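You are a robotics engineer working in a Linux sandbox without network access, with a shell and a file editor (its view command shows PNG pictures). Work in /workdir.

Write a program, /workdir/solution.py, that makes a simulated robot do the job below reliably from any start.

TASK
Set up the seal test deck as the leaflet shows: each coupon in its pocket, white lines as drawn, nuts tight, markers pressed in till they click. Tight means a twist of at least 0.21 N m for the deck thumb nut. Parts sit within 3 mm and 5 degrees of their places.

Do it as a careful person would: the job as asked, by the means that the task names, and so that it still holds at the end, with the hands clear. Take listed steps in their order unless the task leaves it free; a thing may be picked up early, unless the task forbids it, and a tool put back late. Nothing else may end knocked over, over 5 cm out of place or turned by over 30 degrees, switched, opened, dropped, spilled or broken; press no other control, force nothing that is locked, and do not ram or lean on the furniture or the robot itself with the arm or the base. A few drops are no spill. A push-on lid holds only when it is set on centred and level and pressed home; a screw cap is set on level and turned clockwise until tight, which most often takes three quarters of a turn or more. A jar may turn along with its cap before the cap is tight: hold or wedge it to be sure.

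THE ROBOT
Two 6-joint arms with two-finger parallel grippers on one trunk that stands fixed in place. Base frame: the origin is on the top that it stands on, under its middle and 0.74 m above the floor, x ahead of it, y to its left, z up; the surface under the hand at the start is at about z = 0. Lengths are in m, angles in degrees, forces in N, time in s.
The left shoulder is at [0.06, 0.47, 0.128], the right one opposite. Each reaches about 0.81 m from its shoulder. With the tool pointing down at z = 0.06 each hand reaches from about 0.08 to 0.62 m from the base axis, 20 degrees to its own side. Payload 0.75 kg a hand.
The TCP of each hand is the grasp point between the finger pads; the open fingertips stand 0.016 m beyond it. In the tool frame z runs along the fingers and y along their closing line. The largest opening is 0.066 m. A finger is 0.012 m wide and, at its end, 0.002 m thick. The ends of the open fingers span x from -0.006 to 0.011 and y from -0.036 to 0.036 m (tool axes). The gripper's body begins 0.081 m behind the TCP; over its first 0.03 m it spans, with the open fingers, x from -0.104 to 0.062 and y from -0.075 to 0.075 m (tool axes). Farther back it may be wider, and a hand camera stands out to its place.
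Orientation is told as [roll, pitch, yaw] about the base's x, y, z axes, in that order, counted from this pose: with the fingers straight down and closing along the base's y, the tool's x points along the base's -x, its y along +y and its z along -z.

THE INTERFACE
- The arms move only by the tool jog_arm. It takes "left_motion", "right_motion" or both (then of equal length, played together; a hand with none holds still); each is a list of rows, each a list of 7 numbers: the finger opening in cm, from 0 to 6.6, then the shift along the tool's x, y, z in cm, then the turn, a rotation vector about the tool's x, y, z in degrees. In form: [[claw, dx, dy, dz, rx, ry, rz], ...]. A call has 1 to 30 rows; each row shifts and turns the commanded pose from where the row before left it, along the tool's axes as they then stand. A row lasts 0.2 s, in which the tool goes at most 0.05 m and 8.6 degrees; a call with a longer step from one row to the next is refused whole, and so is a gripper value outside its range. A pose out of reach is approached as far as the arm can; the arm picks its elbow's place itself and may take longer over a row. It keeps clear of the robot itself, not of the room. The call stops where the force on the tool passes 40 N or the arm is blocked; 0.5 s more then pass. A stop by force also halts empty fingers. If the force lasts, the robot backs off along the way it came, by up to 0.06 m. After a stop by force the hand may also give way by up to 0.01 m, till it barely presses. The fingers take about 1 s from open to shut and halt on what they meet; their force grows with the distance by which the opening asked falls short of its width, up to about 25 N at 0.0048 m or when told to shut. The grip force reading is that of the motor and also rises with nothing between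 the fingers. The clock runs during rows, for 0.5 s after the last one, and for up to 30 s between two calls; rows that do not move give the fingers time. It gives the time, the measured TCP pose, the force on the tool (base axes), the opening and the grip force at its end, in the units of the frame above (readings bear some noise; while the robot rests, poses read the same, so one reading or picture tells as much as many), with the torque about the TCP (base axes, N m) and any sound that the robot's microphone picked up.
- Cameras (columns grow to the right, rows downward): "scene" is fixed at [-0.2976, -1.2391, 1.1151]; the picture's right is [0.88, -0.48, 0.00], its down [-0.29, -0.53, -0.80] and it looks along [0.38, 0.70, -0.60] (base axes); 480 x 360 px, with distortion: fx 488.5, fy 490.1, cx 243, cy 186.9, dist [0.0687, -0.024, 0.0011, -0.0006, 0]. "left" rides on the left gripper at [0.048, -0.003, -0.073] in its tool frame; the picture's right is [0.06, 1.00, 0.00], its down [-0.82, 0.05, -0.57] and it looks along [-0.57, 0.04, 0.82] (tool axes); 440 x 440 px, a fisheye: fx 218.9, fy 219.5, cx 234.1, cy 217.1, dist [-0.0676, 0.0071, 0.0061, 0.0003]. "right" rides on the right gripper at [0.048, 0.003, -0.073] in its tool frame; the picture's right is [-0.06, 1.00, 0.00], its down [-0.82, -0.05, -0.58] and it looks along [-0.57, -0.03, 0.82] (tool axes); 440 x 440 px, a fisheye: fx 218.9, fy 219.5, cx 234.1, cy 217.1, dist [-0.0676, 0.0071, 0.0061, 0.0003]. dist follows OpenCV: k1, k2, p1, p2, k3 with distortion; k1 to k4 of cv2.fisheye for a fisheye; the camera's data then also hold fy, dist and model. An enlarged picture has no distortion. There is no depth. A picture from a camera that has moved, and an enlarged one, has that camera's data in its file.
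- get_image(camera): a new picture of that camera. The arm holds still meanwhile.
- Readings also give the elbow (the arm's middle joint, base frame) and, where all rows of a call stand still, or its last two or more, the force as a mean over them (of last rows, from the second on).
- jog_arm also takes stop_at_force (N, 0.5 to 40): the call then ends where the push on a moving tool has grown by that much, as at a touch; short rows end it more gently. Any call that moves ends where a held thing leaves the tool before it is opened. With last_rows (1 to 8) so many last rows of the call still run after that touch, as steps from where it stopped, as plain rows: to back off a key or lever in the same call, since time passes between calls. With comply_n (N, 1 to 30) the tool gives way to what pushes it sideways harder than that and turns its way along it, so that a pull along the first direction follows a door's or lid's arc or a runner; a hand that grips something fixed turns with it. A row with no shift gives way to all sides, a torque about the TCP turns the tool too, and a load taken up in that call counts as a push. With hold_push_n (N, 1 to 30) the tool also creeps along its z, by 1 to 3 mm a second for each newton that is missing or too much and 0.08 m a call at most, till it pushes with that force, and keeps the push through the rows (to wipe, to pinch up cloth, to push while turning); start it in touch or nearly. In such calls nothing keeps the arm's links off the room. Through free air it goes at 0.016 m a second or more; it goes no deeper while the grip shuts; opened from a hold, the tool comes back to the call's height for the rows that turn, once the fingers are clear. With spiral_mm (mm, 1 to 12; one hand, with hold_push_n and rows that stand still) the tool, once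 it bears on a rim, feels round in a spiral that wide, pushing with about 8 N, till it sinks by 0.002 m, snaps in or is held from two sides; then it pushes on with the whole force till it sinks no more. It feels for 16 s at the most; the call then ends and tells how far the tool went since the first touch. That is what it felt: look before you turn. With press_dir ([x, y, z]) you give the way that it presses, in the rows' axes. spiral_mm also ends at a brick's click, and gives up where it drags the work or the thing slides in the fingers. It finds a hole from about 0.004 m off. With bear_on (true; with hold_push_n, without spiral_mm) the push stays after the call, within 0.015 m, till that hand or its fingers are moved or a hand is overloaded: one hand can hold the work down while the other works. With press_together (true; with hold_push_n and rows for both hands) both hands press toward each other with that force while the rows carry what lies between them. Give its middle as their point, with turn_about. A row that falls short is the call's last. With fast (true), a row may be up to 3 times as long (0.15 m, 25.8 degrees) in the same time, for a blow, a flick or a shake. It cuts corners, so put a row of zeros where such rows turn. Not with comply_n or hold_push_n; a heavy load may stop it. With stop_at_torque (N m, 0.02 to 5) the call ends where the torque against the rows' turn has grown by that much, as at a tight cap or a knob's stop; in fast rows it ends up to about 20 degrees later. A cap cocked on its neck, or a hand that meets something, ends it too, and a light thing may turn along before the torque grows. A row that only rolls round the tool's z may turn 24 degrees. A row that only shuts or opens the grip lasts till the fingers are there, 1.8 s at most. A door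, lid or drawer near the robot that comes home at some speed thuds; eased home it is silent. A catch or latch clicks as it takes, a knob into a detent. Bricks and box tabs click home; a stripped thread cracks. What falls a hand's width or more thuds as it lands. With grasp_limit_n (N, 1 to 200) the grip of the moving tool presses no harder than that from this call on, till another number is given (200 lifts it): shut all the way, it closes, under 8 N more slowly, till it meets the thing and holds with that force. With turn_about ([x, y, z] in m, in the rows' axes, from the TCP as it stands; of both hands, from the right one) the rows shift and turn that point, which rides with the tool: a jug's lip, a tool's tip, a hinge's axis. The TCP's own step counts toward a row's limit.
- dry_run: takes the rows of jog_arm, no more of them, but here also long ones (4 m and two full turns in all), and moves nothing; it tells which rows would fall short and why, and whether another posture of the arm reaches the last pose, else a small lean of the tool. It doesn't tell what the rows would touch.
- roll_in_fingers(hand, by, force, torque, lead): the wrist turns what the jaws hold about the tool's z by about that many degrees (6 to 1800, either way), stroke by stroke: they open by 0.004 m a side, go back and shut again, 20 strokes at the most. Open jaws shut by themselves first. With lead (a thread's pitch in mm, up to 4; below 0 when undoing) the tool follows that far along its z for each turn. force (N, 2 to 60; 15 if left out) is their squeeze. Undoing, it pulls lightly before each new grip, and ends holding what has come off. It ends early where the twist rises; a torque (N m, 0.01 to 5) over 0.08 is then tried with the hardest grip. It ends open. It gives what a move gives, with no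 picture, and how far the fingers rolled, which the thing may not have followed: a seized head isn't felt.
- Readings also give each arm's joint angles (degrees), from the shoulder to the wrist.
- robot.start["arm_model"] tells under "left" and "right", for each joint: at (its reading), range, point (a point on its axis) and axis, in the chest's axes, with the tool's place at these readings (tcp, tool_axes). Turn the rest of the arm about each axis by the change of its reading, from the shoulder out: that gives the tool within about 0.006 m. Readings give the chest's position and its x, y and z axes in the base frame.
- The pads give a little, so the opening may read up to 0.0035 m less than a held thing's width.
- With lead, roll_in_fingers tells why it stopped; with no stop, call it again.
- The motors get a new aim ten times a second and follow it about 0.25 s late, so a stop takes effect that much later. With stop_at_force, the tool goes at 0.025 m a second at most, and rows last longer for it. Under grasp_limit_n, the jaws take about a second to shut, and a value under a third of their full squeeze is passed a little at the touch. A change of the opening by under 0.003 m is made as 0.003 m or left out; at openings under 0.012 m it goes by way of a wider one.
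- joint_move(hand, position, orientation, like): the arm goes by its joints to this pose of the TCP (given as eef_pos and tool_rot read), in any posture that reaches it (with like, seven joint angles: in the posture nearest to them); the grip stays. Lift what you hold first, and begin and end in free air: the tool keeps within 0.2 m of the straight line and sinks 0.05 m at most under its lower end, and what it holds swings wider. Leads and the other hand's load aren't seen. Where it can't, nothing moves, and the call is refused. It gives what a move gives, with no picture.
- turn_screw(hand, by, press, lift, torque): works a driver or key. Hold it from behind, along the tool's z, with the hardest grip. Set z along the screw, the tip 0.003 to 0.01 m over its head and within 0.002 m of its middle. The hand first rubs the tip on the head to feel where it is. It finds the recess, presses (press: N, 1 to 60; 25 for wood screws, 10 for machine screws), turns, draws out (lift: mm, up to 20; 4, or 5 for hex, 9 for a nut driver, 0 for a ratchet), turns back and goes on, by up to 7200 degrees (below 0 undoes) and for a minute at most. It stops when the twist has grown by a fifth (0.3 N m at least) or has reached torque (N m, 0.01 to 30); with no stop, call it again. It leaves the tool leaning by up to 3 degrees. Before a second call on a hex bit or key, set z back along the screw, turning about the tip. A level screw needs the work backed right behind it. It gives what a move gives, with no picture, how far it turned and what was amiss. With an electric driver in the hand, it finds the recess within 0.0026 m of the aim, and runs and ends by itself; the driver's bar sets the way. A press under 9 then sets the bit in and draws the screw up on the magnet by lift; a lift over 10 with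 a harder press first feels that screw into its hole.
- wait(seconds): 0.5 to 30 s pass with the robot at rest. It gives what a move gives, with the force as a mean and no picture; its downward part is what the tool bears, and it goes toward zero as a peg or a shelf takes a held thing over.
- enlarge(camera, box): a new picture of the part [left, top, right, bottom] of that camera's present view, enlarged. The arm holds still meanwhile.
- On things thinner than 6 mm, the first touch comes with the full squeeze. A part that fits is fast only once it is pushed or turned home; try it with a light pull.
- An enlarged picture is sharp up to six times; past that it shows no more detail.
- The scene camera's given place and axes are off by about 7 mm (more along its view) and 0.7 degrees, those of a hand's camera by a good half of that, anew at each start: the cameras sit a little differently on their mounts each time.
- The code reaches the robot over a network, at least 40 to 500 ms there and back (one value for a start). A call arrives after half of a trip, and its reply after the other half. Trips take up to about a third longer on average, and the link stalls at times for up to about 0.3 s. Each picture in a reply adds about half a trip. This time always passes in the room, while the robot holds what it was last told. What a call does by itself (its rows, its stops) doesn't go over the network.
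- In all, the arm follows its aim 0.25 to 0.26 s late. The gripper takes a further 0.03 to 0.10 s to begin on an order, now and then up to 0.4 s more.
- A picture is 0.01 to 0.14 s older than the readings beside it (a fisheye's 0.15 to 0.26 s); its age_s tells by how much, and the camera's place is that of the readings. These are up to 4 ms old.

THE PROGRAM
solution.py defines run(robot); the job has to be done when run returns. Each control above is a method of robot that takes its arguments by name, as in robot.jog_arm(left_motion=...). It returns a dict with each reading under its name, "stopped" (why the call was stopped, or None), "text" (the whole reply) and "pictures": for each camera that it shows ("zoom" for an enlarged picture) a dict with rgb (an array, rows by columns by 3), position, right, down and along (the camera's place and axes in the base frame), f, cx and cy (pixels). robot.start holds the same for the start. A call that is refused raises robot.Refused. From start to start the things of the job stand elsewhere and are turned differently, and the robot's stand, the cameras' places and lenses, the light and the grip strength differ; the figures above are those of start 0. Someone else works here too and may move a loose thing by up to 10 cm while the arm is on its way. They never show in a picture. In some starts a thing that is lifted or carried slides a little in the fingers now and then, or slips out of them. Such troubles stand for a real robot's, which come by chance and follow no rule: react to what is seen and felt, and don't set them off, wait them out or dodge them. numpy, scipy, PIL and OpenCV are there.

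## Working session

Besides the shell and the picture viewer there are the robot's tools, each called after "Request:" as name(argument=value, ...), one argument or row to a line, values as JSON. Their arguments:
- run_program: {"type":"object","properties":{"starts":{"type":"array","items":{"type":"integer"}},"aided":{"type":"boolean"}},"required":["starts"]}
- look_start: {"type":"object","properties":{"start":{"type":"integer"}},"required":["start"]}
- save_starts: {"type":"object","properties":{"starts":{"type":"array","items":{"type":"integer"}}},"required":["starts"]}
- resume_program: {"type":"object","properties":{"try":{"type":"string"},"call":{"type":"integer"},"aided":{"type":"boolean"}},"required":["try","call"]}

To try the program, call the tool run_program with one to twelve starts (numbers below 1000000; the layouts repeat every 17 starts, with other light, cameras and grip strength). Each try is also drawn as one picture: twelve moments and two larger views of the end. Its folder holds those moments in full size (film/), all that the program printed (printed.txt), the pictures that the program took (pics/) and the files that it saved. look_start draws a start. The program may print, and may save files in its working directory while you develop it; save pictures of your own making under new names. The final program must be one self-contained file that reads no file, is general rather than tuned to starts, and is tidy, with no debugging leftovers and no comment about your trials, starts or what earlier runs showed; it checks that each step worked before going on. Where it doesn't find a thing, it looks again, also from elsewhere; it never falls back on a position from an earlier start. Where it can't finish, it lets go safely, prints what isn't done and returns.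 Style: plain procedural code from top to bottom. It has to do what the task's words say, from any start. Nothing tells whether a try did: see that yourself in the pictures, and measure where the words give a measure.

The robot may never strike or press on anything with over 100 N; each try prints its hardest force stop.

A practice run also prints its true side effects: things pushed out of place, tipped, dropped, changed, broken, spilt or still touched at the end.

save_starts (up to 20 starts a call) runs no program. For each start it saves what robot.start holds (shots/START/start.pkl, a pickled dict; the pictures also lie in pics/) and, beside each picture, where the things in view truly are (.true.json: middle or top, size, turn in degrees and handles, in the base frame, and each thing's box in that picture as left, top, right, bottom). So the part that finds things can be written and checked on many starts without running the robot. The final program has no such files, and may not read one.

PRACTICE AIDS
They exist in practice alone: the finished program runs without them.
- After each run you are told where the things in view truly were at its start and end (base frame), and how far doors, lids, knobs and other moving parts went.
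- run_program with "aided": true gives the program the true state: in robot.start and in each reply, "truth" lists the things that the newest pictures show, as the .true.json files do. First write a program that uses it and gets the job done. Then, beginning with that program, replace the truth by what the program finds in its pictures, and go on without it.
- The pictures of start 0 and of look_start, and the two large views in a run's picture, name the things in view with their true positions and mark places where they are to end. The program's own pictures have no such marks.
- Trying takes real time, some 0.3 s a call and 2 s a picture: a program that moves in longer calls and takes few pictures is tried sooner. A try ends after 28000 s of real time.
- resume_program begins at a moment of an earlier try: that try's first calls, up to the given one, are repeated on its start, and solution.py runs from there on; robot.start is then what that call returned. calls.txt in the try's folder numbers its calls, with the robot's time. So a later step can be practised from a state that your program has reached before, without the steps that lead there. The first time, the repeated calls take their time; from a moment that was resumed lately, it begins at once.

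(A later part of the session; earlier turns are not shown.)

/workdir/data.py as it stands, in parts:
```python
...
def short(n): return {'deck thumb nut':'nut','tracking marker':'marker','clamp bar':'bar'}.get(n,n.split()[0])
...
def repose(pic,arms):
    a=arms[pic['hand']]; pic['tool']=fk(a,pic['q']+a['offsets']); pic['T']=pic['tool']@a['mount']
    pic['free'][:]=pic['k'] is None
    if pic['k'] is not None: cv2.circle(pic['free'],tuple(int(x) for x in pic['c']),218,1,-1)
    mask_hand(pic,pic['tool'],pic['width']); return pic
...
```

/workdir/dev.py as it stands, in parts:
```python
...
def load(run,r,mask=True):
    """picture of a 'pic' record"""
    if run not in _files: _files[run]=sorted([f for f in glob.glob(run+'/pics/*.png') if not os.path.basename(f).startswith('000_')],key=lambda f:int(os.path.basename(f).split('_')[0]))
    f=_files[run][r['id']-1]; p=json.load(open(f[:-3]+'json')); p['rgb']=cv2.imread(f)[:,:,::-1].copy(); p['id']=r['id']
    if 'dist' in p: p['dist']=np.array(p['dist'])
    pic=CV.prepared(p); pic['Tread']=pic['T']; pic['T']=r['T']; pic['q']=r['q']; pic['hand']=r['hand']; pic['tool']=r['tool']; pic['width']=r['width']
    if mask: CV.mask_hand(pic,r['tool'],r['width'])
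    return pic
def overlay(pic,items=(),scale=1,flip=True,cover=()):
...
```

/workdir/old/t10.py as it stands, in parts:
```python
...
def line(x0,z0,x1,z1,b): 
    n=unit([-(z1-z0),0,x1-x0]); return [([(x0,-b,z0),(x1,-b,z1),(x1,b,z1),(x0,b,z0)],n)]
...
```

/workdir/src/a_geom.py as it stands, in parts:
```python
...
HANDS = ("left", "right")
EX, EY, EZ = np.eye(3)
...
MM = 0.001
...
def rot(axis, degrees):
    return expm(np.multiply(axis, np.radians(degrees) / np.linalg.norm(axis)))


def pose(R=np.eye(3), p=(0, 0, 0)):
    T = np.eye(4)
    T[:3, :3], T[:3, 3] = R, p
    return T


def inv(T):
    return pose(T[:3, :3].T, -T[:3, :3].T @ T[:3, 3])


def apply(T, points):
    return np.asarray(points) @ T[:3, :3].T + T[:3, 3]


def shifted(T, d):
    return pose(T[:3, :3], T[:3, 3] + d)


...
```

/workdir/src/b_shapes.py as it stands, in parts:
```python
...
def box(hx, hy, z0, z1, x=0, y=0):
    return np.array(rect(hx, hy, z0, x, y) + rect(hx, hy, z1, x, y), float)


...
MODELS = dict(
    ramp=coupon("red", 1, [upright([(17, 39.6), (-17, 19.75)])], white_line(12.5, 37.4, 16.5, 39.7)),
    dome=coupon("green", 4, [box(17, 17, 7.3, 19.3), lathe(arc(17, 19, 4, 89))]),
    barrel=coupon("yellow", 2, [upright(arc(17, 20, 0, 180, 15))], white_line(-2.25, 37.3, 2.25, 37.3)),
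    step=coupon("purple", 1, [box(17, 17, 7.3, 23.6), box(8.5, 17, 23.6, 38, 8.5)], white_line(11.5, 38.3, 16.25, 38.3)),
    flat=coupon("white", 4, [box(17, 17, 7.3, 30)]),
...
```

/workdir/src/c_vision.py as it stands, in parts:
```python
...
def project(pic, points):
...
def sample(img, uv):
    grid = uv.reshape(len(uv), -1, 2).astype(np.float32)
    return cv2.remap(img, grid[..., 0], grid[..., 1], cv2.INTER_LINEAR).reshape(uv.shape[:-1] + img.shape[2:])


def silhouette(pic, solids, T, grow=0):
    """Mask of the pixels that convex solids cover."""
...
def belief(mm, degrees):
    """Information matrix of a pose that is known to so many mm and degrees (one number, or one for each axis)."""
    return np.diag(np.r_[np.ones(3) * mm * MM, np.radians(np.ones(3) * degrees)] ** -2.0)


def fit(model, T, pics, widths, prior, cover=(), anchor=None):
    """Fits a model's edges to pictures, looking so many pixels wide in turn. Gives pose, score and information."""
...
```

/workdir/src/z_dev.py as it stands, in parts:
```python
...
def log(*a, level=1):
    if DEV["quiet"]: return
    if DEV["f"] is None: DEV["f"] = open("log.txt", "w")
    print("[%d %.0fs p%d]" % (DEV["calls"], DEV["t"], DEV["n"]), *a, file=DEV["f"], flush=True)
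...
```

```bash
cd /workdir && cat src/e_ways.py src/f_calib.py src/x_collect.py dev.py data.py
```

```text
from d_arm import *
# ---------------------------------------------------------------- free ways

def lattice(x, y, z, spacing=14):
    """Points on the faces of a box given by its three spans."""
    grid = np.array(np.meshgrid(*[np.linspace(a, b, 2 + int((b - a) / spacing)) for a, b in (x, y, z)])).reshape(3, -1).T
    return grid[((grid == grid.min(0)) | (grid == grid.max(0))).any(1)] * MM


HAND_BODY = np.vstack([lattice((-21, 21), (-75, 75), (-100, -68), 20), lattice((30, 62), (-16, 16), (-100, -72)),
                       lattice((-104, -30), (-35, 35), (-145, -95), 20), lattice((-35, 35), (-40, 40), (-190, -110), 30)])
FINGER_POINTS = np.array([p for z in (16, 13, 9, 5, 0, -6, -12, -19, -27, -35, -46, -57) for p in finger_section(z, 0, 1)]) * MM


def block(T, corners):
    """An obstacle: the box round the corners of a thing at pose T, as the way into its frame and its half sizes."""
    low, high = corners.min(0), corners.max(0)
    return np.c_[inv(T @ pose(p=(low + high) / 2))[:3], (high - low) / 2]


def distances(points, radii, blocks):
    """For each obstacle, its distance from the nearest of some balls."""
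    blocks = np.array(blocks, np.float32)
    d = np.abs(blocks[:, :, :3] @ points.T.astype(np.float32) + blocks[:, :, 3:4]) - blocks[:, :, 4:]
    return (np.sqrt((d.clip(0) ** 2).sum(1)) + d.max(1).clip(None, 0) - radii).min(1)


def clearances(arm, q, opening, blocks, load=np.zeros((0, 3))):
    """For each obstacle, the room that the arm has at joint angles q, with a load given in the tool frame."""
    elbow, wrist, T = skeleton(arm, q)
    finger = FINGER_POINTS + EY * opening / 2
    points = np.vstack([apply(T, np.vstack([finger, finger * [1, -1, 1], load, HAND_BODY])), np.linspace(wrist, elbow, 8)])
    radii = np.repeat([0, 0.008, 0.045], [2 * len(finger) + len(load), len(HAND_BODY), 8])
    return distances(points, radii, blocks)


def raised(arm, T, height):
    """Joint angles that put the tool at least so high over T, drawn in where the arm's reach ends."""
    T = shifted(T, EZ * max(0, height - T[2, 3]))
    reach = T[:3, 3] - T[:3, 2] * HAND_LENGTH - arm["shoulder"]
    T = shifted(T, -unit(reach * [1, 1, 0]) * 1.3 * max(0, np.linalg.norm(reach) - 0.598))
    return np.clip(ik(arm, T), JOINT_LOW + arm["offsets"], JOINT_HIGH + arm["offsets"])


def travel(arm, T, blocks):
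    """Takes the tool up, across and down to T, as low as leaves room. Tells whether it arrived."""
    load = np.zeros((0, 3)) if arm["held"] is None else apply(arm["held"]["in_tool"], arm["held"]["model"]["edges"][::12, :3])
    for _ in range(3):
        here = tool(arm)
        ends = np.minimum(*[clearances(arm, ik(arm, P), arm["width"], blocks, load) for P in (here, T)])
        for height in np.arange(min(here[2, 3], T[2, 3]), 0.3, 0.02):
            a, b = raised(arm, here, height), raised(arm, T, height)
            across = np.linspace(a, b, 3 + int(np.abs(b - a).max() / 4))
            wanted = np.minimum(0.025, ends - 0.002) if np.abs(b - a).max() < 8 else 0.025
            if all((clearances(arm, q, arm["width"], blocks, load) > wanted).all() for q in across):
                break
        way = straight(arm, here, fk(arm, a)) + [b] + straight(arm, fk(arm, b), T)
        if follow(arm, way, 0.04 if arm["held"] is None else 0.03):
            return True
        follow(arm, [raised(arm, tool(arm), tool(arm)[2, 3] + 0.04)], 0.02)
    return False


def parking(arm):
    return pose(tool_axes(0), [0.3, 0.47 * arm["side"], 0.24])


def viewpoints(arm, target, distance, blocks, yaws, leans=(0, 15, -15, 30, -30)):
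    """Tool poses that show the target just below the fingertips, in reach and with room, the nearest first."""
    sight = rot(EY, -12) @ EZ
    found = []
    for yaw in yaws:
        for lean in leans:
            R = tool_axes(yaw, lean)
            T = pose(R, target - R @ (arm["mount"][:3, 3] + sight * distance))
            if within_reach(arm, T, 4) and clearances(arm, ik(arm, T), OPEN, blocks).min() > 0.02:
                found.append((np.abs(ik(arm, T) - arm["q"]).max() + 3 * abs(lean), T))
    return [T for _, T in sorted(found, key=lambda item: item[0])]


def within_reach(arm, T, margin=0):
    return joint_room(arm, T) > margin
from e_ways import *
# ---------------------------------------------------------------- the deck, and the arms' errors

GRID = 0.003
GRID_CORNER = np.array([-0.05, -0.81])
GRID_POINTS = np.stack(np.meshgrid(np.arange(270), np.arange(540), indexing="ij"), -1) * GRID + GRID_CORNER

# Views of the deck for the left hand, mirrored for the right one: place of the tool, yaw, lean.
DECK_VIEWS = [((0.34, 0.10, 0.19), 0, -10), ((0.29, 0.08, 0.14), 25, 20), ((0.36, 0.13, 0.17), 75, -25),
              ((0.33, 0.15, 0.13), -45, 15), ((0.38, 0.20, 0.15), -90, 25), ((0.40, 0.12, 0.19), -110, -15),
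              ((0.41, 0.11, 0.16), -160, 10)]


def from_above(pic, image, z):
    """An image of the picture's size laid out on the table's grid at height z, and where it is seen."""
    points = np.dstack([GRID_POINTS, np.full(GRID_POINTS.shape[:2], z)])
    uv = project(pic, points)
    steep = np.linalg.norm(points - pic["T"][:3, 3], axis=2) < 2.2 * (pic["T"][2, 3] - z)
    return sample(image, uv), (sample(pic["free"], uv) > 0) & steep


def strips(value, valid, length, width, count):
    """The likeliest places of a strip that stands out from both its sides on the table's grid, as flat poses."""
    found, size = [], 640
    piece, flank = int(length / 4 / GRID), int(round(width / GRID)) + 1
    for yaw in range(0, 180, 5):
        M = cv2.getRotationMatrix2D((value.shape[1] / 2, value.shape[0] / 2), yaw, 1)
        M[:, 2] += (size - value.shape[1]) / 2, (size - value.shape[0]) / 2
        total, weight = (cv2.blur(cv2.warpAffine(a.astype(np.float32), M, (size, size)), (piece, max(2, flank - 2)))
                         for a in (value * valid, valid))
        mean = total / (weight + 1e-3)
        sides = np.maximum(*[np.roll(np.where(weight > 0.3, mean, -9), s * flank, 0) for s in (1, -1)])
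        contrast = np.where((weight > 0.3) & (sides > -9), mean - sides, 0)
        pieces = np.array([np.roll(contrast, int(k * piece), 1) for k in (-1.5, -0.5, 0.5, 1.5)])
        score = pieces.min(0) + 0.5 * pieces.mean(0)
        for _ in range(2):
            _, best, _, (u, v) = cv2.minMaxLoc(score)
            column, row = cv2.invertAffineTransform(M) @ [u, v, 1]
            found.append((best, pose(rot(EZ, 90 - yaw), np.r_[np.array([row, column]) * GRID + GRID_CORNER, 0])))
            cv2.circle(score, (u, v), piece, 0, -1)
    distinct = []
    for _, T in sorted(found, key=lambda item: -item[0]):
        if all(np.linalg.norm(T[:3, 3] - other[:3, 3]) > 2 * width for other in distinct):
            distinct.append(T)
    return distinct[:count]


def find_deck(pic, guess=None, cover=()):
    """The deck's pose in a wide picture, from a guess or else from its red label; None if it doesn't show."""
    def best_of(starts, widths):
        fits = [fit(DECK, T, [pic], widths, belief(15, 4), cover)[:2] for T in starts]
        fits = [(T, score) for T, score in fits if T[2, 2] > 0.975 and len(visible_edges(DECK, T, pic, cover)) > 350]
        return max(fits, key=lambda item: item[1], default=(starts[0], 0))

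    T, score = (None, 0) if guess is None else best_of([guess], (8, 5, 3, 1.5, 1))
    if score < 0.47:
        r, g, b = np.log(pic["rgb"].astype(np.float32) + 8).transpose(2, 0, 1)
        labels = strips(*from_above(pic, (r - g - np.abs(g - b)).clip(-0.1, 0.6), DECK_TOP * MM), 0.11, 0.012, 2)
        starts = [label @ pose(rot(EZ, turn)) @ pose(p=-EX * LABEL_X * MM) for label in labels for turn in (90, -90)]
        T, _ = best_of(starts + ([] if T is None else [T]), (8, 5, 3, 1.5))
        T, score = best_of([T] + [T @ pose(rot(axis, 3)) for axis in (EX, -EX, EY, -EY)], (5, 3, 1.5, 1))
    seen("deck", T, [pic], score)  #DEV
    return T if score > 0.35 else None


def measure_mount(arm, pics):
    """Where the camera truly sits on the hand, from the outline of the open fingers."""
    to_camera, edges = inv(arm["given_mount"]), []
    for side in (1, -1):
        (_, x0, x1, inner, outer), (z, a0, a1, far_inner, far_outer) = FINGER[:2]
        corners = np.array([(x0, inner, 16), (x1, inner, 16), (x1, outer, 16), (a0, far_inner, z), (a1, far_outer, z)])
        corners[:, 1] = side * (corners[:, 1] + arm["width"] / MM / 2)
        c = apply(to_camera, corners * MM) / MM
        for a, b, share in ((c[0], c[3], 0.9), (c[0], c[1], 0.9), (c[2], c[4], 0.6)):
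            edges.append(strokes(a + 0.05 * (b - a), a + share * (b - a), -EZ, -EZ, True, 1.0))
    fingers = dict(edges=np.vstack(edges), planes=[])
    plain = [dict(pic, T=np.eye(4), free=np.ones_like(pic["free"])) for pic in pics]
    fits = [fit(fingers, pose(p=np.array([x, y, 0]) * MM), plain, (8, 5, 3, 2, 1, 0.7), belief(4, 0.2), anchor=np.eye(4))
            for x in (-4, 0, 4) for y in (-4, 0, 4)]
    T, score, H = max(fits, key=lambda item: item[1])
    log("mount", arm["hand"], np.round(T[:3, 3] / MM, 1), np.round(np.degrees(logm(T[:3, :3])), 2), round(score, 2))  #DEV
    return inv(T), H


def solve_errors(arms, sights, mounts):
    """Sets the joint offsets and camera mounts that make all views agree on the deck, and gives the deck's pose."""
    def unpacked(x):
        errors = {hand: (x[k:k + 6], pose(expm(np.radians(x[k + 9:k + 12])), x[k + 6:k + 9] * MM))
                  for hand, k in zip(HANDS, (3, 15))}
        return pose(rot(EZ, x[2]), [x[0] * MM, x[1] * MM, 0]), errors

    def decks(errors):
        return [fk(arms[hand], q + errors[hand][0]) @ arms[hand]["given_mount"] @ errors[hand][1] @ in_camera
                for hand, q, in_camera in sights]

    def misses(x):
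        deck, errors = unpacked(x)
        out = [gap(deck, T) / np.repeat([0.0015, 0.007], 3) for T in decks(errors)]
        for hand, (offsets, nudge) in errors.items():
            measured, H = mounts.get(hand, (np.eye(4), belief(4, 0.4)))
            out += [offsets / 3, 0.5 * np.linalg.cholesky(H).T @ gap(measured, nudge)]
        return np.concatenate(out)

    x = np.zeros(27)
    x[:3] = np.median([np.r_[T[:2, 3] / MM, heading(T[:3, 0])] for T in decks(unpacked(x)[1])], 0)
    for scale in (30, 10, 5, 3, 3):
        r = misses(x)
        J = np.array([misses(x + 0.05 * e) - r for e in np.eye(27)]).T / 0.05
        weight = 1 / (1 + (r.reshape(-1, 6) ** 2).sum(1) / scale ** 2)
        weight[len(sights):] = 1
        weight = np.repeat(weight, 6)
        x -= np.linalg.solve(J.T @ (J * weight[:, None]), J.T @ (r * weight))
    deck, errors = unpacked(x)
    for hand, (offsets, nudge) in errors.items():
        arms[hand].update(offsets=offsets, mount=arms[hand]["given_mount"] @ nudge)
    log("solved", np.round(x, 1).tolist(), "misses", np.round(np.linalg.norm(misses(x).reshape(-1, 6), axis=1), 1).tolist())  #DEV
    return deck


def calibrate(arms, blocks):
    """Looks at the deck from many sides with each hand and sets the arms' errors. Gives the deck's pose, or None."""
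    sights, mounts, deck = [], {}, None
    for hand, arm in arms.items():
        pics, tips = [], []
        for place, yaw, lean in DECK_VIEWS:
            travel(arm, pose(tool_axes(arm["side"] * yaw, lean), np.multiply(place, [1, arm["side"], 1])), blocks)
            pics.append(look(arm))
            if len(pics) in (1, 4):
                tips.append(enlarge(arm, pics[-1], apply(tool(arm), box(5, 40, -10, 16) * MM)))
        travel(arm, parking(arm), blocks)
        mounts[hand] = measure_mount(arm, pics + tips)
        for k, pic in enumerate(pics):
            pic["T"] = fk(arm, pic["q"] + arm["offsets"]) @ arm["mount"]
            T = find_deck(pic, deck)
            if T is not None:
                sights.append((hand, pic["q"], inv(pic["T"]) @ T))
            if sights and k in (0, 2, len(pics) - 1):
                deck = solve_errors(arms, sights, mounts)
    counts = [sum(hand == sight[0] for sight in sights) for hand in HANDS]
    return deck if min(counts) >= 3 else None
from f_calib import *
SURVEY_VIEWS=[((0.27,0.22,0.22),-20,-10),((0.21,0.22,0.22),-120,0),((0.32,0.38,0.22),-160,10),((0.40,0.32,0.22),-90,-10),((0.45,0.27,0.22),20,10),((0.38,0.40,0.22),90,5),((0.43,0.42,0.22),0,5),((0.30,0.40,0.22),0,-15)]
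ROOM = [block(np.eye(4), b * MM) for b in (box(900, 900, -100, 0), box(60, 60, 0, 600), box(125, 125, 0, 60, 40, 470), box(125, 125, 0, 60, 40, -470))]
UNSEEN = [block(np.eye(4), b * MM) for b in (box(900, 900, 0, 75), box(170, 200, 0, 120, 360, -570))] + [block(pose(rot(EY, 20), [0.52, 0, 0]), box(100, 340, 0, 285, 100) * MM)]
def run(robot):
    robot = Spy(robot)
    keep("start", start={k: v for k, v in robot.start.items() if k != "pictures"})
    arms = {h: new_arm(robot, h) for h in HANDS}
    blocks = ROOM + UNSEEN
    for h in HANDS: travel(arms[h], parking(arms[h]), blocks)
    deck = calibrate(arms, blocks)
    keep("calib", deck=deck, arms={h: {k: v for k, v in arms[h].items() if k != "robot"} for h in HANDS})
    rng = np.random.default_rng(int(robot.start["pictures"]["left"]["rgb"].sum()))
    for h in HANDS:
        arm = arms[h]
        for p, yaw, lean in SURVEY_VIEWS:
            travel(arm, pose(tool_axes(arm["side"] * yaw, lean), np.array(p) * [1, arm["side"], 1]), blocks)
            keep("mark", what="survey"); look(arm)
        if h == "left":
            travel(arm, pose(tool_axes(-35, 35), [0.37, 0.05, 0.16]), blocks)
            wide = look(arm)
            keep("mark", what="leaflet")
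            enlarge(arm, wide, np.array([[0.53, deck[1, 3] + y, z] for y in (0.04, -0.24) for z in (0.0, 0.1)]))
        things = {}
        for line in iter_rec():
            if line["kind"] == "truth":
                for t in line["truth"]: things[t["name"], tuple(np.round(t["centre"], 2))] = t
        for t in sorted(things.values(), key=lambda t: t["centre"][0]):
            if t["name"].endswith(("coupon", "nut", "marker", "bar")) and t["centre"][1] * arm["side"] > 0:
                c = np.array(t["centre"])
                V = viewpoints(arm, c, 0.2 if "bar" not in t["name"] else 0.27, ROOM + [block(pose(p=[0.52,deck[1,3],0]),box(100,260,0,270,100)*MM)] + UNSEEN[:2], np.arange(0, 360, 30))
                if not V: log("no view", t["name"]); continue
                travel(arm, V[0], blocks)
                keep("mark", what="close", thing=t)
                enlarge(arm, look(arm), c + box(28, 28, -20, 20) * MM)
        travel(arm, parking(arm), blocks)
        settle(arm, parking(arm))
        for k in range(25):
            while True:
                p = [rng.uniform(0.05, 0.15), rng.uniform(0.08, 0.38) * arm["side"], rng.uniform(0.016, 0.05)] if k % 2 else [rng.uniform(0.13, 0.26), rng.uniform(0.33, 0.55) * arm["side"], rng.uniform(0.016, 0.05)]
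                T = pose(tool_axes(rng.uniform(-180, 180), rng.uniform(-45, 45) * (rng.random() < 0.7)), p)
                q = ik(arm, T)
                x = apply(T, HAND_BODY)
                if joint_room(arm, T) > -5 and x[:, 0].min() > 0.01 and np.linalg.norm(x[:, :2] - arm["shoulder"][:2], axis=1).min() > 0.05: break
            way = [fk(arm, x) for x in np.linspace(arm["q"], q, 7)]
            try:
                r = robot.dry_run(**{h + "_motion": [[float(x) for x in step_row(arm, A, B)] for A, B in zip(way, way[1:])]})
                keep("dry", hand=h, q=q, T=T, way=np.linspace(arm["q"], q, 7), text=r["text"])
            except robot.Refused as e: log("refused", e)
    log("wall", time.time() - DEV["t0"])
def iter_rec():
    with open("rec.pkl", "rb") as f:
        while True:
            try: yield pickle.load(f)
            except EOFError: return
import sys,pickle,time,json,glob,os
sys.path.insert(0,'/workdir/src')
import numpy as np, cv2
from mont import mont
np.set_printoptions(precision=4,suppress=True,linewidth=220)
import z_dev, c_vision as CV, d_arm
z_dev.tool=d_arm.tool; z_dev.DEV['quiet']=True
def records(run):
    out=[]
    with open(run+'/rec.pkl','rb') as f:
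        while True:
            try: out.append(pickle.load(f))
            except Exception: return out
_files={}
def load(run,r,mask=True):
    """picture of a 'pic' record"""
    if run not in _files: _files[run]=sorted([f for f in glob.glob(run+'/pics/*.png') if not os.path.basename(f).startswith('000_')],key=lambda f:int(os.path.basename(f).split('_')[0]))
    f=_files[run][r['id']-1]; p=json.load(open(f[:-3]+'json')); p['rgb']=cv2.imread(f)[:,:,::-1].copy(); p['id']=r['id']
    if 'dist' in p: p['dist']=np.array(p['dist'])
    pic=CV.prepared(p); pic['Tread']=pic['T']; pic['T']=r['T']; pic['q']=r['q']; pic['hand']=r['hand']; pic['tool']=r['tool']; pic['width']=r['width']
    if mask: CV.mask_hand(pic,r['tool'],r['width'])
    return pic
def overlay(pic,items=(),scale=1,flip=True,cover=()):
    im=cv2.resize(pic['rgb'][:,:,::-1].copy(),None,fx=scale,fy=scale,interpolation=cv2.INTER_CUBIC)
    g=255/max(np.percentile(im,99),60); im=np.clip(im*min(g,2.5),0,255).astype(np.uint8)
    for k,(m,T) in enumerate(items):
        E=CV.visible_edges(m,T,pic,cover)
        if len(E)==0: continue
        for u in CV.project(pic,CV.apply(T,E[:,:3])):
            u=(u+0.5)*scale-0.5
            cv2.circle(im,(int(round(u[0]*16)),int(round(u[1]*16))),12,[(255,255,0),(0,255,0),(255,0,255),(0,255,255)][k%4],-1,cv2.LINE_AA,4)
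    return cv2.rotate(im,cv2.ROTATE_180) if flip else im
from dev import *
import f_calib as F
from f_calib import *
RUNS=sorted(glob.glob('runs/007*')+glob.glob('runs/009*')+glob.glob('runs/010*'),key=lambda r:int(r.split('start')[1]))
def short(n): return {'deck thumb nut':'nut','tracking marker':'marker','clamp bar':'bar'}.get(n,n.split()[0])
def fresh_arms(run,Rr):
    class R: start=[r for r in Rr if r['kind']=='start'][0]['start']
    R.start['pictures']={h:{k:np.array(v) for k,v in json.load(open(f'{run}/pics/000_{h}.json')).items()} for h in HANDS}
    return {h:new_arm(R,h) for h in HANDS}
def repose(pic,arms):
    a=arms[pic['hand']]; pic['tool']=fk(a,pic['q']+a['offsets']); pic['T']=pic['tool']@a['mount']
    pic['free'][:]=pic['k'] is None
    if pic['k'] is not None: cv2.circle(pic['free'],tuple(int(x) for x in pic['c']),218,1,-1)
    mask_hand(pic,pic['tool'],pic['width']); return pic
if __name__=='__main__':
  OUT={}
  for run in RUNS:
    Rr=records(run); P=[r for r in Rr if r['kind']=='pic']; arms=fresh_arms(run,Rr)
    pics=[load(run,r) for r in P[:18]]
    for p in pics: repose(p,arms)
    wide=iter([p for p in pics if p['k'] is not None]); zz=iter([p for p in pics if p['k'] is None])
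    F.look=lambda arm: next(wide); F.enlarge=lambda *a: next(zz); F.travel=lambda *a: True
    S={}; orig=solve_errors
    def spy(arms,sights,mounts): S.update(sights=list(sights),mounts=dict(mounts)); return orig(arms,sights,mounts)
    F.solve_errors=spy
    deck=calibrate(arms,[])
    things=[]
    for r in Rr:
        if r['kind']=='truth':
            for t in r['truth']:
                if not any(t['name']==u['name'] and np.linalg.norm(np.subtract(t['centre'],u['centre']))<0.012 for u in things): things.append(t)
    survey=[];close=[]
    for i,r in enumerate(Rr):
        if r['kind']=='mark':
            nx=[]
            for x in Rr[i+1:]:
                if x['kind']=='pic': nx.append(x)
                if x['kind']=='call': break
            if r['what']=='survey': survey.append(nx[0])
            if r['what']=='close': close.append((r['thing'],nx))
    OUT[run]=dict(arms={h:{k:v for k,v in a.items() if k!='robot'} for h,a in arms.items()},deck=deck,things=things,survey=survey,close=close,deckviews=[r for r in P[:18] if r['k'] is not None],**S)
    t=[t for t in things if t['name']=='deck plate'][0]
    print(run,np.round((deck[:2,3]-t['centre'][:2])*1000,1),round(heading(deck[:3,0])-90-t['yaw'],1),len(S['sights']))
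  pickle.dump(OUT,open('data.pkl','wb'))
```

```bash
cd /workdir; python3 - <<'E'
import pickle,numpy as np
D=pickle.load(open('data.pkl','rb'))
r=list(D)[0]; d=D[r]
print(r,d.keys())
for t in d['things']: print({k:(np.round(v,3).tolist() if isinstance(v,(list,tuple)) and not isinstance(v[0],(dict,str,list)) else v) for k,v in t.items() if k not in('box',)})
E
```

```text
runs/007_start17 dict_keys(['arms', 'deck', 'things', 'survey', 'close', 'deckviews', 'sights', 'mounts'])
{'name': 'deck plate', 'centre': [0.38, -0.016, 0.021], 'size': [0.33, 0.156, 0.041], 'yaw': -87.0, 'tilt': 0, 'foot_top_z': [0.0, 0.041]}
{'name': 'ramp coupon', 'centre': [0.318, 0.436, 0.025], 'size': [0.046, 0.046, 0.04], 'yaw': -94.0, 'tilt': 13, 'foot_top_z': [0.0, 0.05]}
{'name': 'dome coupon', 'centre': [0.365, -0.339, 0.026], 'size': [0.046, 0.046, 0.036], 'yaw': -90.0, 'tilt': 0, 'foot_top_z': [0.008, 0.044]}
{'name': 'barrel coupon', 'centre': [0.36, 0.289, 0.027], 'size': [0.046, 0.046, 0.037], 'yaw': -90.0, 'tilt': 0, 'foot_top_z': [0.008, 0.045]}
{'name': 'step coupon', 'centre': [0.382, -0.251, 0.027], 'size': [0.046, 0.046, 0.038], 'yaw': 75.0, 'tilt': 0, 'foot_top_z': [0.008, 0.046]}
{'name': 'groove coupon', 'centre': [0.3, -0.257, 0.026], 'size': [0.046, 0.046, 0.036], 'yaw': 101.0, 'tilt': 0, 'foot_top_z': [0.008, 0.044]}
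{'name': 'flat coupon', 'centre': [0.439, 0.325, 0.023], 'size': [0.046, 0.046, 0.03], 'yaw': -32.0, 'tilt': 0, 'foot_top_z': [0.008, 0.038]}
{'name': 'ridge coupon', 'centre': [0.229, -0.269, 0.027], 'size': [0.046, 0.046, 0.038], 'yaw': 170.0, 'tilt': 0, 'foot_top_z': [0.008, 0.046]}
{'name': 'cone coupon', 'centre': [0.291, 0.198, 0.027], 'size': [0.046, 0.046, 0.038], 'yaw': 152.0, 'tilt': 0, 'foot_top_z': [0.008, 0.046]}
{'name': 'clamp bar', 'centre': [0.356, -0.414, 0.043], 'size': [0.314, 0.03, 0.054], 'yaw': 0.0, 'tilt': 0, 'foot_top_z': [0.016, 0.07]}
{'name': 'deck thumb nut', 'centre': [0.551, 0.285, 0.014], 'size': [0.029, 0.029, 0.027], 'yaw': 168.0, 'tilt': 180, 'foot_top_z': [0.0, 0.027]}
{'name': 'tracking marker', 'centre': [0.248, 0.367, 0.016], 'size': [0.019, 0.019, 0.058], 'yaw': -156.0, 'tilt': 87, 'foot_top_z': [0.003, 0.029]}
{'name': 'deck thumb nut', 'centre': [0.187, 0.185, 0.014], 'size': [0.029, 0.029, 0.027], 'yaw': -32.0, 'tilt': 0, 'foot_top_z': [0.0, 0.027]}
{'name': 'tracking marker', 'centre': [0.478, 0.386, 0.016], 'size': [0.019, 0.019, 0.058], 'yaw': -50.0, 'tilt': 87, 'foot_top_z': [0.003, 0.029]}
{'name': 'teal t-shirt', 'centre': [0.353, -0.587, 0.036], 'corners': [[0.254, -0.658, 0.008], [0.303, -0.689, 0.008], [0.471, -0.54, 0.012], [0.388, -0.488, 0.006]], 'top_z': 0.115, 'own_corners': [[0.358, -0.666, 0.005], [0.349, -0.594, 0.005], [0.451, -0.538, 0.005], [0.276, -0.642, 0.005]], 'lies_open': 0.2, 'neck': [0.376, -0.503, 0.009]}
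{'name': 'soft goods tote', 'centre': [0.362, -0.59, 0.045], 'size': [0.215, 0.3, 0.09], 'yaw': -90.0, 'tilt': 0, 'foot_top_z': [0.0, 0.09]}
{'name': 'coupon board', 'centre': [0.37, 0.299, 0.011], 'size': [0.24, 0.26, 0.022], 'yaw': -90.0, 'tilt': 0, 'foot_top_z': [0.0, 0.022]}
{'name': 'deck leaflet', 'centre': [0.618, -0.002, 0.133], 'size': [0.42, 0.193, 0.265], 'yaw': -88.0, 'tilt': 0, 'foot_top_z': [0.0, 0.265]}
{'name': 'yellow hose plug', 'centre': [0.244, 0.492, 0.015], 'size': [0.013, 0.013, 0.042], 'yaw': -179.0, 'tilt': 90, 'foot_top_z': [0.008, 0.021]}
{'name': 'blue hose plug', 'centre': [0.388, 0.492, 0.015], 'size': [0.013, 0.013, 0.042], 'yaw': -177.0, 'tilt': 90, 'foot_top_z': [0.008, 0.021]}
{'name': 'yellow hose', 'centre': [0.262, 0.583, 0.011], 'corners': [[0.247, 0.643, 0.01], [0.244, 0.511, 0.015], [0.282, 0.511, 0.015], [0.276, 0.641, 0.01]], 'top_z': 0.015}
{'name': 'red hose', 'centre': [0.335, 0.584, 0.011], 'corners': [[0.318, 0.644, 0.01], [0.316, 0.511, 0.015], [0.354, 0.511, 0.015], [0.35, 0.643, 0.01]], 'top_z': 0.015}
{'name': 'clamp board', 'centre': [0.355, -0.329, 0.008], 'size': [0.24, 0.26, 0.016], 'yaw': -90.0, 'tilt': 0, 'foot_top_z': [0.0, 0.016]}
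{'name': 'yellow hose plug', 'centre': [0.282, 0.492, 0.015], 'size': [0.013, 0.013, 0.042], 'yaw': -178.0, 'tilt': 90, 'foot_top_z': [0.008, 0.021]}
{'name': 'red hose plug', 'centre': [0.316, 0.492, 0.015], 'size': [0.013, 0.013, 0.042], 'yaw': 0.0, 'tilt': 90, 'foot_top_z': [0.008, 0.021]}
{'name': 'red hose plug', 'centre': [0.354, 0.492, 0.015], 'size': [0.013, 0.013, 0.042], 'yaw': -180.0, 'tilt': 90, 'foot_top_z': [0.008, 0.021]}
{'name': 'blue hose plug', 'centre': [0.426, 0.492, 0.015], 'size': [0.013, 0.013, 0.042], 'yaw': -179.0, 'tilt': 90, 'foot_top_z': [0.008, 0.021]}
{'name': 'green hose plug', 'centre': [0.46, 0.492, 0.015], 'size': [0.013, 0.013, 0.042], 'yaw': -179.0, 'tilt': 90, 'foot_top_z': [0.008, 0.021]}
{'name': 'green hose plug', 'centre': [0.498, 0.492, 0.015], 'size': [0.013, 0.013, 0.042], 'yaw': 0.0, 'tilt': 90, 'foot_top_z': [0.008, 0.021]}
```

View /workdir/start0/pics/000_scene.png

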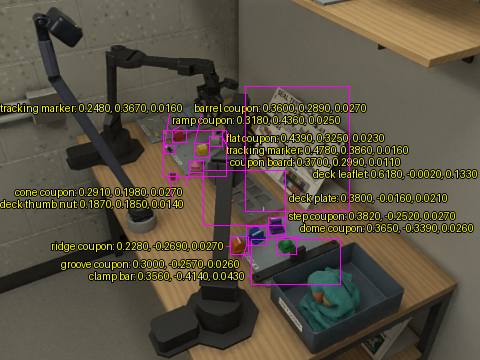

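```bash
cd /workdir && cat > ref.py <<'E'
from data import *
D=pickle.load(open('data.pkl','rb'))
CEN=dict(ramp=20,dome=18,barrel=18.6,step=19,flat=15,groove=18,ridge=19,cone=19,nut=13.5,marker=29,bar=27)
def truth_poses(t):
    n=short(t['name']); c=np.array(t['centre']); tilt=t['tilt']; out=[]
    for az in ([0] if tilt in (0,180) else range(0,360,30)):
        R=rot([np.cos(np.radians(az)),np.sin(np.radians(az)),0],tilt)@rot(EZ,t['yaw']) if tilt else rot(EZ,t['yaw'])
        out.append(pose(R,c-R[:,2]*CEN[n]*MM))
    return out
if __name__=='__main__':
  REF={}
  for run,d in D.items():
    REF[run]=[]; line=[]
    for t,recs in d['close']:
        n=short(t['name']); pics=[repose(load(run,r,False),d['arms']) if r['k'] is not None else None for r in recs]
        wide=pics[0]
        if len(recs)>1:
            z=load(run,recs[1]); z['T']=wide['T']@inv(recs[0]['T'])@recs[1]['T']; pics[1]=z
        best=(0,None)
        for T in truth_poses(t):
          for s in ([(0,0)] if len(truth_poses(t))>1 else [(0,0),(5,0),(-5,0),(0,5),(0,-5)]):
            T1,sc,H=fit(MODELS[n],shifted(T,np.r_[s,0]*MM),[wide],(6,4,2,1),belief((8,8,2),4))
            if sc>best[0]: best=(sc,T1)
        T=best[1]
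        if len(pics)>1: T,sc,H=fit(MODELS[n],T,pics[1:],(6,4,2,1.5),belief((8,8,3),5))
        REF[run].append((n,T,best[0],sc,t)); 
        line.append('%s %.2f/%.2f %.0f'%(n[:3],best[0],sc,1000*np.linalg.norm(apply(T,[0,0,CEN[n]*MM])-t['centre'])))
    print(run[-2:],' '.join(line))
  pickle.dump(REF,open('ref.pkl','wb'))
E
time python3 ref.py
```

```text
17 nut 0.65/0.72 3 mar 0.55/0.48 4 con 0.56/0.75 4 ram 0.65/0.75 4 bar 0.63/0.69 5 fla 0.74/0.78 5 mar 0.67/0.74 6 nut 0.59/0.65 3 rid 0.66/0.66 4 gro 0.60/0.65 4 bar 0.67/0.54 2 dom 0.63/0.70 6 ste 0.56/0.66 6
18 nut 0.67/0.74 4 nut 0.67/0.76 3 mar 0.43/0.75 4 con 0.55/0.71 2 mar 0.66/0.72 2 bar 0.64/0.71 3 ram 0.73/0.81 3 fla 0.65/0.85 4 gro 0.64/0.70 2 rid 0.56/0.72 2 bar 0.66/0.66 6 ste 0.60/0.69 5 dom 0.52/0.70 5
19 nut 0.57/0.72 2 nut 0.54/0.69 2 mar 0.56/0.69 2 fla 0.72/0.79 2 bar 0.58/0.69 3 mar 0.62/0.70 4 ram 0.79/0.80 3 con 0.51/0.73 5 gro 0.54/0.67 5 rid 0.53/0.64 5 bar 0.71/0.76 6 dom 0.48/0.69 6 ste 0.56/0.65 7
20 mar 0.66/0.71 5 nut 0.66/0.71 4 con 0.50/0.74 4 fla 0.65/0.74 4 nut 0.58/0.71 4 bar 0.61/0.78 4 mar 0.59/0.69 5 ram 0.73/0.79 4 ste 0.60/0.69 7 rid 0.62/0.67 8 bar 0.69/0.59 9 dom 0.59/0.71 9 gro 0.62/0.72 8
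21 ram 0.71/0.77 8 fla 0.66/0.74 9 mar 0.69/0.70 9 nut 0.52/0.63 10 bar 0.60/0.78 8 mar 0.62/0.67 10 con 0.55/0.71 8 nut 0.70/0.62 8 gro 0.56/0.67 6 ste 0.61/0.68 7 bar 0.64/0.62 7 dom 0.54/0.64 7 rid 0.48/0.64 6
22 nut 0.74/0.82 7 nut 0.59/0.72 6 mar 0.60/0.70 7 fla 0.61/0.72 8 mar 0.53/0.69 9 bar 0.58/0.70 8 con 0.61/0.71 9 ram 0.63/0.71 11 ste 0.59/0.69 5 bar 0.66/0.60 8 dom 0.57/0.66 9 rid 0.58/0.71 8 gro 0.53/0.64 9
23 nut 0.52/0.69 2 ram 0.70/0.78 3 nut 0.57/0.72 3 fla 0.68/0.63 3 bar 0.56/0.73 3 mar 0.35/0.35 4 con 0.50/0.69 3 mar 0.49/0.67 3 rid 0.61/0.68 2 bar 0.74/0.78 3 dom 0.53/0.70 4 ste 0.55/0.72 4 gro 0.65/0.71 4
24 nut 0.69/0.82 4 con 0.42/0.63 5 nut 0.63/0.73 4 bar 0.56/0.68 7 mar 0.37/0.38 5 mar 0.57/0.67 9 fla 0.48/0.76 9 ram 0.59/0.81 9 ste 0.63/0.71 4 gro 0.60/0.70 5 dom 0.58/0.72 4 bar 0.74/0.77 5 rid 0.56/0.69 4
25 nut 0.78/0.87 11 nut 0.73/0.85 9 mar 0.51/0.74 10 fla 0.63/0.83 9 bar 0.65/0.81 8 con 0.54/0.71 8 mar 0.67/0.79 7 gro 0.59/0.69 4 bar 0.62/0.54 5 dom 0.57/0.64 6 ste 0.60/0.74 6 rid 0.53/0.69 5
26 nut 0.60/0.67 5 nut 0.66/0.75 5 mar 0.63/0.72 6 bar 0.60/0.76 5 fla 0.71/0.75 5 con 0.53/0.64 5 ram 0.69/0.80 6 mar 0.53/0.70 8 rid 0.51/0.71 7 gro 0.55/0.66 6 bar 0.63/0.57 5 dom 0.54/0.65 7 ste 0.53/0.62 6
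27 mar 0.47/0.71 5 ram 0.67/0.74 5 fla 0.76/0.79 5 mar 0.67/0.75 5 bar 0.60/0.73 5 nut 0.59/0.63 4 con 0.56/0.76 5 nut 0.70/0.64 5 gro 0.57/0.63 6 bar 0.64/0.37 8 ste 0.69/0.72 6 dom 0.49/0.66 6 rid 0.66/0.67 6
28 mar 0.57/0.67 2 mar 0.52/0.62 3 bar 0.60/0.74 3 fla 0.69/0.81 4 nut 0.60/0.72 4 nut 0.79/0.84 4 con 0.56/0.73 4 ram 0.69/0.84 4 gro 0.61/0.66 5 bar 0.68/0.53 6 dom 0.59/0.70 7 rid 0.62/0.75 5 ste 0.57/0.68 7
29 fla 0.64/0.81 4 nut 0.66/0.74 1 mar 0.40/0.39 3 mar 0.61/0.74 5 bar 0.63/0.75 3 con 0.56/0.70 4 nut 0.73/0.66 3 ram 0.74/0.80 6 gro 0.58/0.72 4 ste 0.61/0.70 4 bar 0.72/0.78 5 dom 0.59/0.71 5 rid 0.61/0.66 5
30 mar 0.48/0.66 8 nut 0.60/0.69 4 nut 0.56/0.66 8 fla 0.65/0.77 6 mar 0.64/0.74 9 con 0.52/0.63 9 bar 0.55/0.65 8 ram 0.54/0.74 9 rid 0.58/0.72 1 gro 0.65/0.69 2 ste 0.65/0.73 3 dom 0.71/0.66 2 bar 0.70/0.60 10
31 ram 0.71/0.77 4 nut 0.70/0.81 4 mar 0.62/0.75 4 nut 0.72/0.82 3 bar 0.63/0.76 3 mar 0.57/0.69 3 fla 0.73/0.80 2 con 0.59/0.74 2 bar 0.78/0.74 6 gro 0.60/0.67 4 ste 0.55/0.65 5 dom 0.51/0.67 5 rid 0.61/0.75 3
32 nut 0.53/0.68 7 nut 0.61/0.70 7 fla 0.62/0.79 7 mar 0.68/0.76 8 ram 0.71/0.80 7 bar 0.59/0.71 7 con 0.54/0.75 6 mar 0.61/0.70 7 gro 0.52/0.55 7 ste 0.52/0.57 6 bar 0.60/0.65 7 dom 0.50/0.61 7 rid 0.49/0.69 7
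33 fla 0.70/0.74 5 con 0.61/0.71 5 nut 0.72/0.67 5 bar 0.60/0.72 6 nut 0.74/0.67 5 mar 0.62/0.74 6 mar 0.61/0.67 4 ram 0.80/0.84 5 ste 0.62/0.73 5 gro 0.57/0.64 7 bar 0.65/0.60 10 dom 0.60/0.73 8 rid 0.52/0.73 7
real	0m25.339s
user	0m24.633s
sys	0m0.439s
```

```bash
cd /workdir && cat > col.py <<'E'
from data import *
D=pickle.load(open('data.pkl','rb')); REF=pickle.load(open('ref.pkl','rb'))
def feats(rgb):
    l=np.log(cv2.GaussianBlur(rgb.astype(np.float32),(0,0),0.8)+4)
    return np.dstack([l[...,0]-l[...,1],l[...,2]-l[...,1],l.mean(2)])
S={}; W=[]
for run,d in D.items():
    woods={h:[] for h in HANDS}; items=[]
    for r in d['survey']+d['deckviews']:
        pic=repose(load(run,r,False),d['arms']); f=feats(pic['rgb'])
        # wood: bare table patch between pole and deck
        P=np.array([(x,y,0) for x in np.arange(0.12,0.28,0.01) for y in np.arange(-0.12,0.12,0.01)]); uv=project(pic,P); ok=sample(pic['free'],uv)>0
        w=np.median(sample(f,uv)[ok],0) if ok.sum()>60 else None
        if w is not None: woods[r['hand']].append(w)
        dk=silhouette(pic,[box(70,160,17,18)*MM],d['deck'])&pic['free']
        if dk.sum()>2000: items.append(('deck',r['hand'],f[dk>0]))
        for n,T,s1,s2,t in REF[run]:
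            m=silhouette(pic,MODELS[n]['solids'],T); tot=m.sum(); m=cv2.erode(m,np.ones((5,5)))&pic['free']
            if m.sum()>30 and np.linalg.norm(T[:3,3]-pic['T'][:3,3])<0.4: items.append((n,r['hand'],f[m>0]))
    wd={h:np.median(woods[h],0) for h in HANDS}
    print(run[-2:],*[f"{h} {np.round(wd[h],2)} sd {np.round(np.std(woods[h],0),2)}" for h in HANDS])
    for n,h,f in items: S.setdefault(n,[]).append((run,f-wd[h]))
pickle.dump(S,open('col.pkl','wb'))
for n,L in S.items():
    med=np.array([np.median(f,0) for r,f in L]); al=np.vstack([f for r,f in L])
    print('%7s'%n,len(L),'median',np.round(np.median(med,0),2),'sd of med',np.round(med.std(0),2),'p2',np.round(np.percentile(med,2,0),2),'p98',np.round(np.percentile(med,98,0),2),'pix sd',np.round(al.std(0),2))
E
time python3 col.py
```

```text
17 left [ 0.18 -0.27  4.98] sd [0.   0.01 0.05] right [ 0.2  -0.34  4.83] sd [0.01 0.01 0.06]
18 left [ 0.17 -0.24  5.19] sd [0.01 0.01 0.09] right [ 0.17 -0.3   5.05] sd [0.01 0.01 0.12]
19 left [ 0.17 -0.22  5.02] sd [0.   0.01 0.04] right [ 0.16 -0.26  5.03] sd [0.01 0.01 0.07]
20 left [ 0.21 -0.3   5.03] sd [0.01 0.01 0.06] right [ 0.23 -0.35  4.89] sd [0.01 0.01 0.13]
21 left [ 0.14 -0.23  4.99] sd [0.01 0.02 0.05] right [ 0.18 -0.31  4.86] sd [0.01 0.01 0.06]
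22 left [ 0.15 -0.26  5.05] sd [0.   0.01 0.05] right [ 0.15 -0.32  4.94] sd [0.01 0.01 0.1 ]
23 left [ 0.13 -0.23  4.93] sd [0.01 0.02 0.06] right [ 0.19 -0.34  4.93] sd [0.01 0.01 0.08]
24 left [ 0.14 -0.25  5.1 ] sd [0.   0.01 0.03] right [ 0.16 -0.32  5.1 ] sd [0.   0.01 0.08]
25 left [ 0.19 -0.28  5.07] sd [0.01 0.01 0.06] right [ 0.16 -0.31  5.14] sd [0.01 0.01 0.08]
26 left [ 0.21 -0.28  5.16] sd [0.01 0.02 0.05] right [ 0.19 -0.33  5.01] sd [0.01 0.01 0.08]
27 left [ 0.17 -0.33  5.01] sd [0.   0.01 0.04] right [ 0.19 -0.39  5.11] sd [0.   0.01 0.08]
28 left [ 0.16 -0.27  5.18] sd [0.   0.01 0.03] right [ 0.23 -0.36  5.11] sd [0.01 0.01 0.08]
29 left [ 0.2  -0.24  5.06] sd [0.   0.01 0.04] right [ 0.18 -0.28  5.12] sd [0.   0.01 0.06]
30 left [ 0.23 -0.32  5.19] sd [0.   0.02 0.06] right [ 0.24 -0.34  5.08] sd [0.   0.01 0.07]
31 left [ 0.2  -0.29  5.06] sd [0.   0.01 0.06] right [ 0.18 -0.32  4.97] sd [0.01 0.01 0.09]
32 left [ 0.15 -0.26  5.02] sd [0.01 0.01 0.06] right [ 0.15 -0.33  4.92] sd [0.01 0.01 0.08]
33 left [ 0.2  -0.3   5.06] sd [0.01 0.02 0.06] right [ 0.19 -0.32  5.02] sd [0.   0.01 0.07]
   deck 421 median [-0.18  0.28 -0.05] sd of med [0.01 0.02 0.21] p2 [-0.2   0.24 -0.35] p98 [-0.16  0.32  0.43] pix sd [0.04 0.03 0.31]
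    nut 266 median [ 0.03 -0.37 -0.51] sd of med [0.09 0.2  0.47] p2 [-0.2  -0.64 -1.09] p98 [0.18 0.21 0.48] pix sd [0.11 0.26 0.61]
 marker 317 median [-0.17  0.24 -0.93] sd of med [0.02 0.02 0.29] p2 [-0.19  0.19 -1.45] p98 [-0.13  0.27 -0.17] pix sd [0.03 0.04 0.6 ]
   cone 165 median [ 0.42  0.5  -0.35] sd of med [0.03 0.02 0.13] p2 [ 0.37  0.44 -0.68] p98 [ 0.47  0.52 -0.15] pix sd [0.06 0.04 0.26]
   ramp 110 median [ 0.96  0.09 -0.98] sd of med [0.12 0.05 0.23] p2 [ 0.63  0.   -1.36] p98 [ 1.06  0.19 -0.45] pix sd [0.27 0.08 0.38]
 barrel 231 median [ 0.01 -0.83 -0.51] sd of med [0.01 0.14 0.15] p2 [ 0.   -1.1  -0.96] p98 [ 0.04 -0.6  -0.3 ] pix sd [0.05 0.37 0.4 ]
   flat 168 median [-0.16  0.21  0.05] sd of med [0.01 0.01 0.22] p2 [-0.16  0.17 -0.39] p98 [-0.13  0.24  0.34] pix sd [0.02 0.03 0.34]
  ridge 200 median [ 0.46 -0.42 -0.56] sd of med [0.03 0.1  0.2 ] p2 [ 0.39 -0.57 -1.11] p98 [ 0.52 -0.18 -0.29] pix sd [0.17 0.26 0.4 ]
 groove 184 median [-0.65  0.98 -0.82] sd of med [0.1  0.05 0.21] p2 [-0.87  0.84 -1.37] p98 [-0.46  1.07 -0.5 ] pix sd [0.22 0.19 0.44]
    bar 167 median [-0.2   0.32 -0.73] sd of med [0.03 0.03 0.28] p2 [-0.25  0.23 -1.32] p98 [-0.12  0.34 -0.12] pix sd [0.05 0.06 0.43]
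   dome 206 median [-0.97 -0.23 -0.81] sd of med [0.08 0.05 0.17] p2 [-1.1  -0.29 -1.22] p98 [-0.86 -0.18 -0.58] pix sd [0.17 0.1  0.28]
   step 214 median [ 0.18  1.06 -0.64] sd of med [0.07 0.1  0.23] p2 [ 0.05  0.84 -1.21] p98 [ 0.28  1.21 -0.29] pix sd [0.13 0.23 0.43]
real	0m15.616s
user	0m14.493s
sys	0m0.856s
```

```bash
cd /workdir && cat mont.py && cat > v1.py <<'E'
from data import *
D=pickle.load(open('data.pkl','rb')); REF=pickle.load(open('ref.pkl','rb'))
ims=[]
for run,d in D.items():
    for (t,recs),(n,T,s1,s2,_) in zip(d['close'],REF[run]):
        if n in('marker','nut','flat') and len(recs)>1:
            z=load(run,recs[1]); ims.append((n,cv2.resize(overlay(z),(130,130),interpolation=cv2.INTER_AREA)))
ims=[i for n,i in sorted(ims,key=lambda x:x[0])]
while len(ims)%11: ims.append(ims[0]*0)
cv2.imwrite('v/a.png',np.vstack([np.hstack(ims[i:i+11]) for i in range(0,len(ims),11)]))
E
python3 v1.py
```

```text
import sys, numpy as np, cv2
def mont(files, cols, out, scale=1.0, labels=None):
    ims=[cv2.imread(f) if isinstance(f,str) else f for f in files]
    h=max(i.shape[0] for i in ims); w=max(i.shape[1] for i in ims)
    rows=(len(ims)+cols-1)//cols
    M=np.zeros((rows*h,cols*w,3),np.uint8)
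    for k,i in enumerate(ims):
        i=i.copy()
        if labels: cv2.putText(i,str(labels[k]),(4,16),cv2.FONT_HERSHEY_SIMPLEX,0.5,(0,255,255),1)
        M[k//cols*h:k//cols*h+i.shape[0],k%cols*w:k%cols*w+i.shape[1]]=i
    if scale!=1: M=cv2.resize(M,None,fx=scale,fy=scale,interpolation=cv2.INTER_CUBIC if scale>1 else cv2.INTER_AREA)
    cv2.imwrite(out,M)
if __name__=='__main__':
    mont(sys.argv[4:],int(sys.argv[2]),sys.argv[1],float(sys.argv[3]),[f.split('/')[-1] for f in sys.argv[4:]])
```

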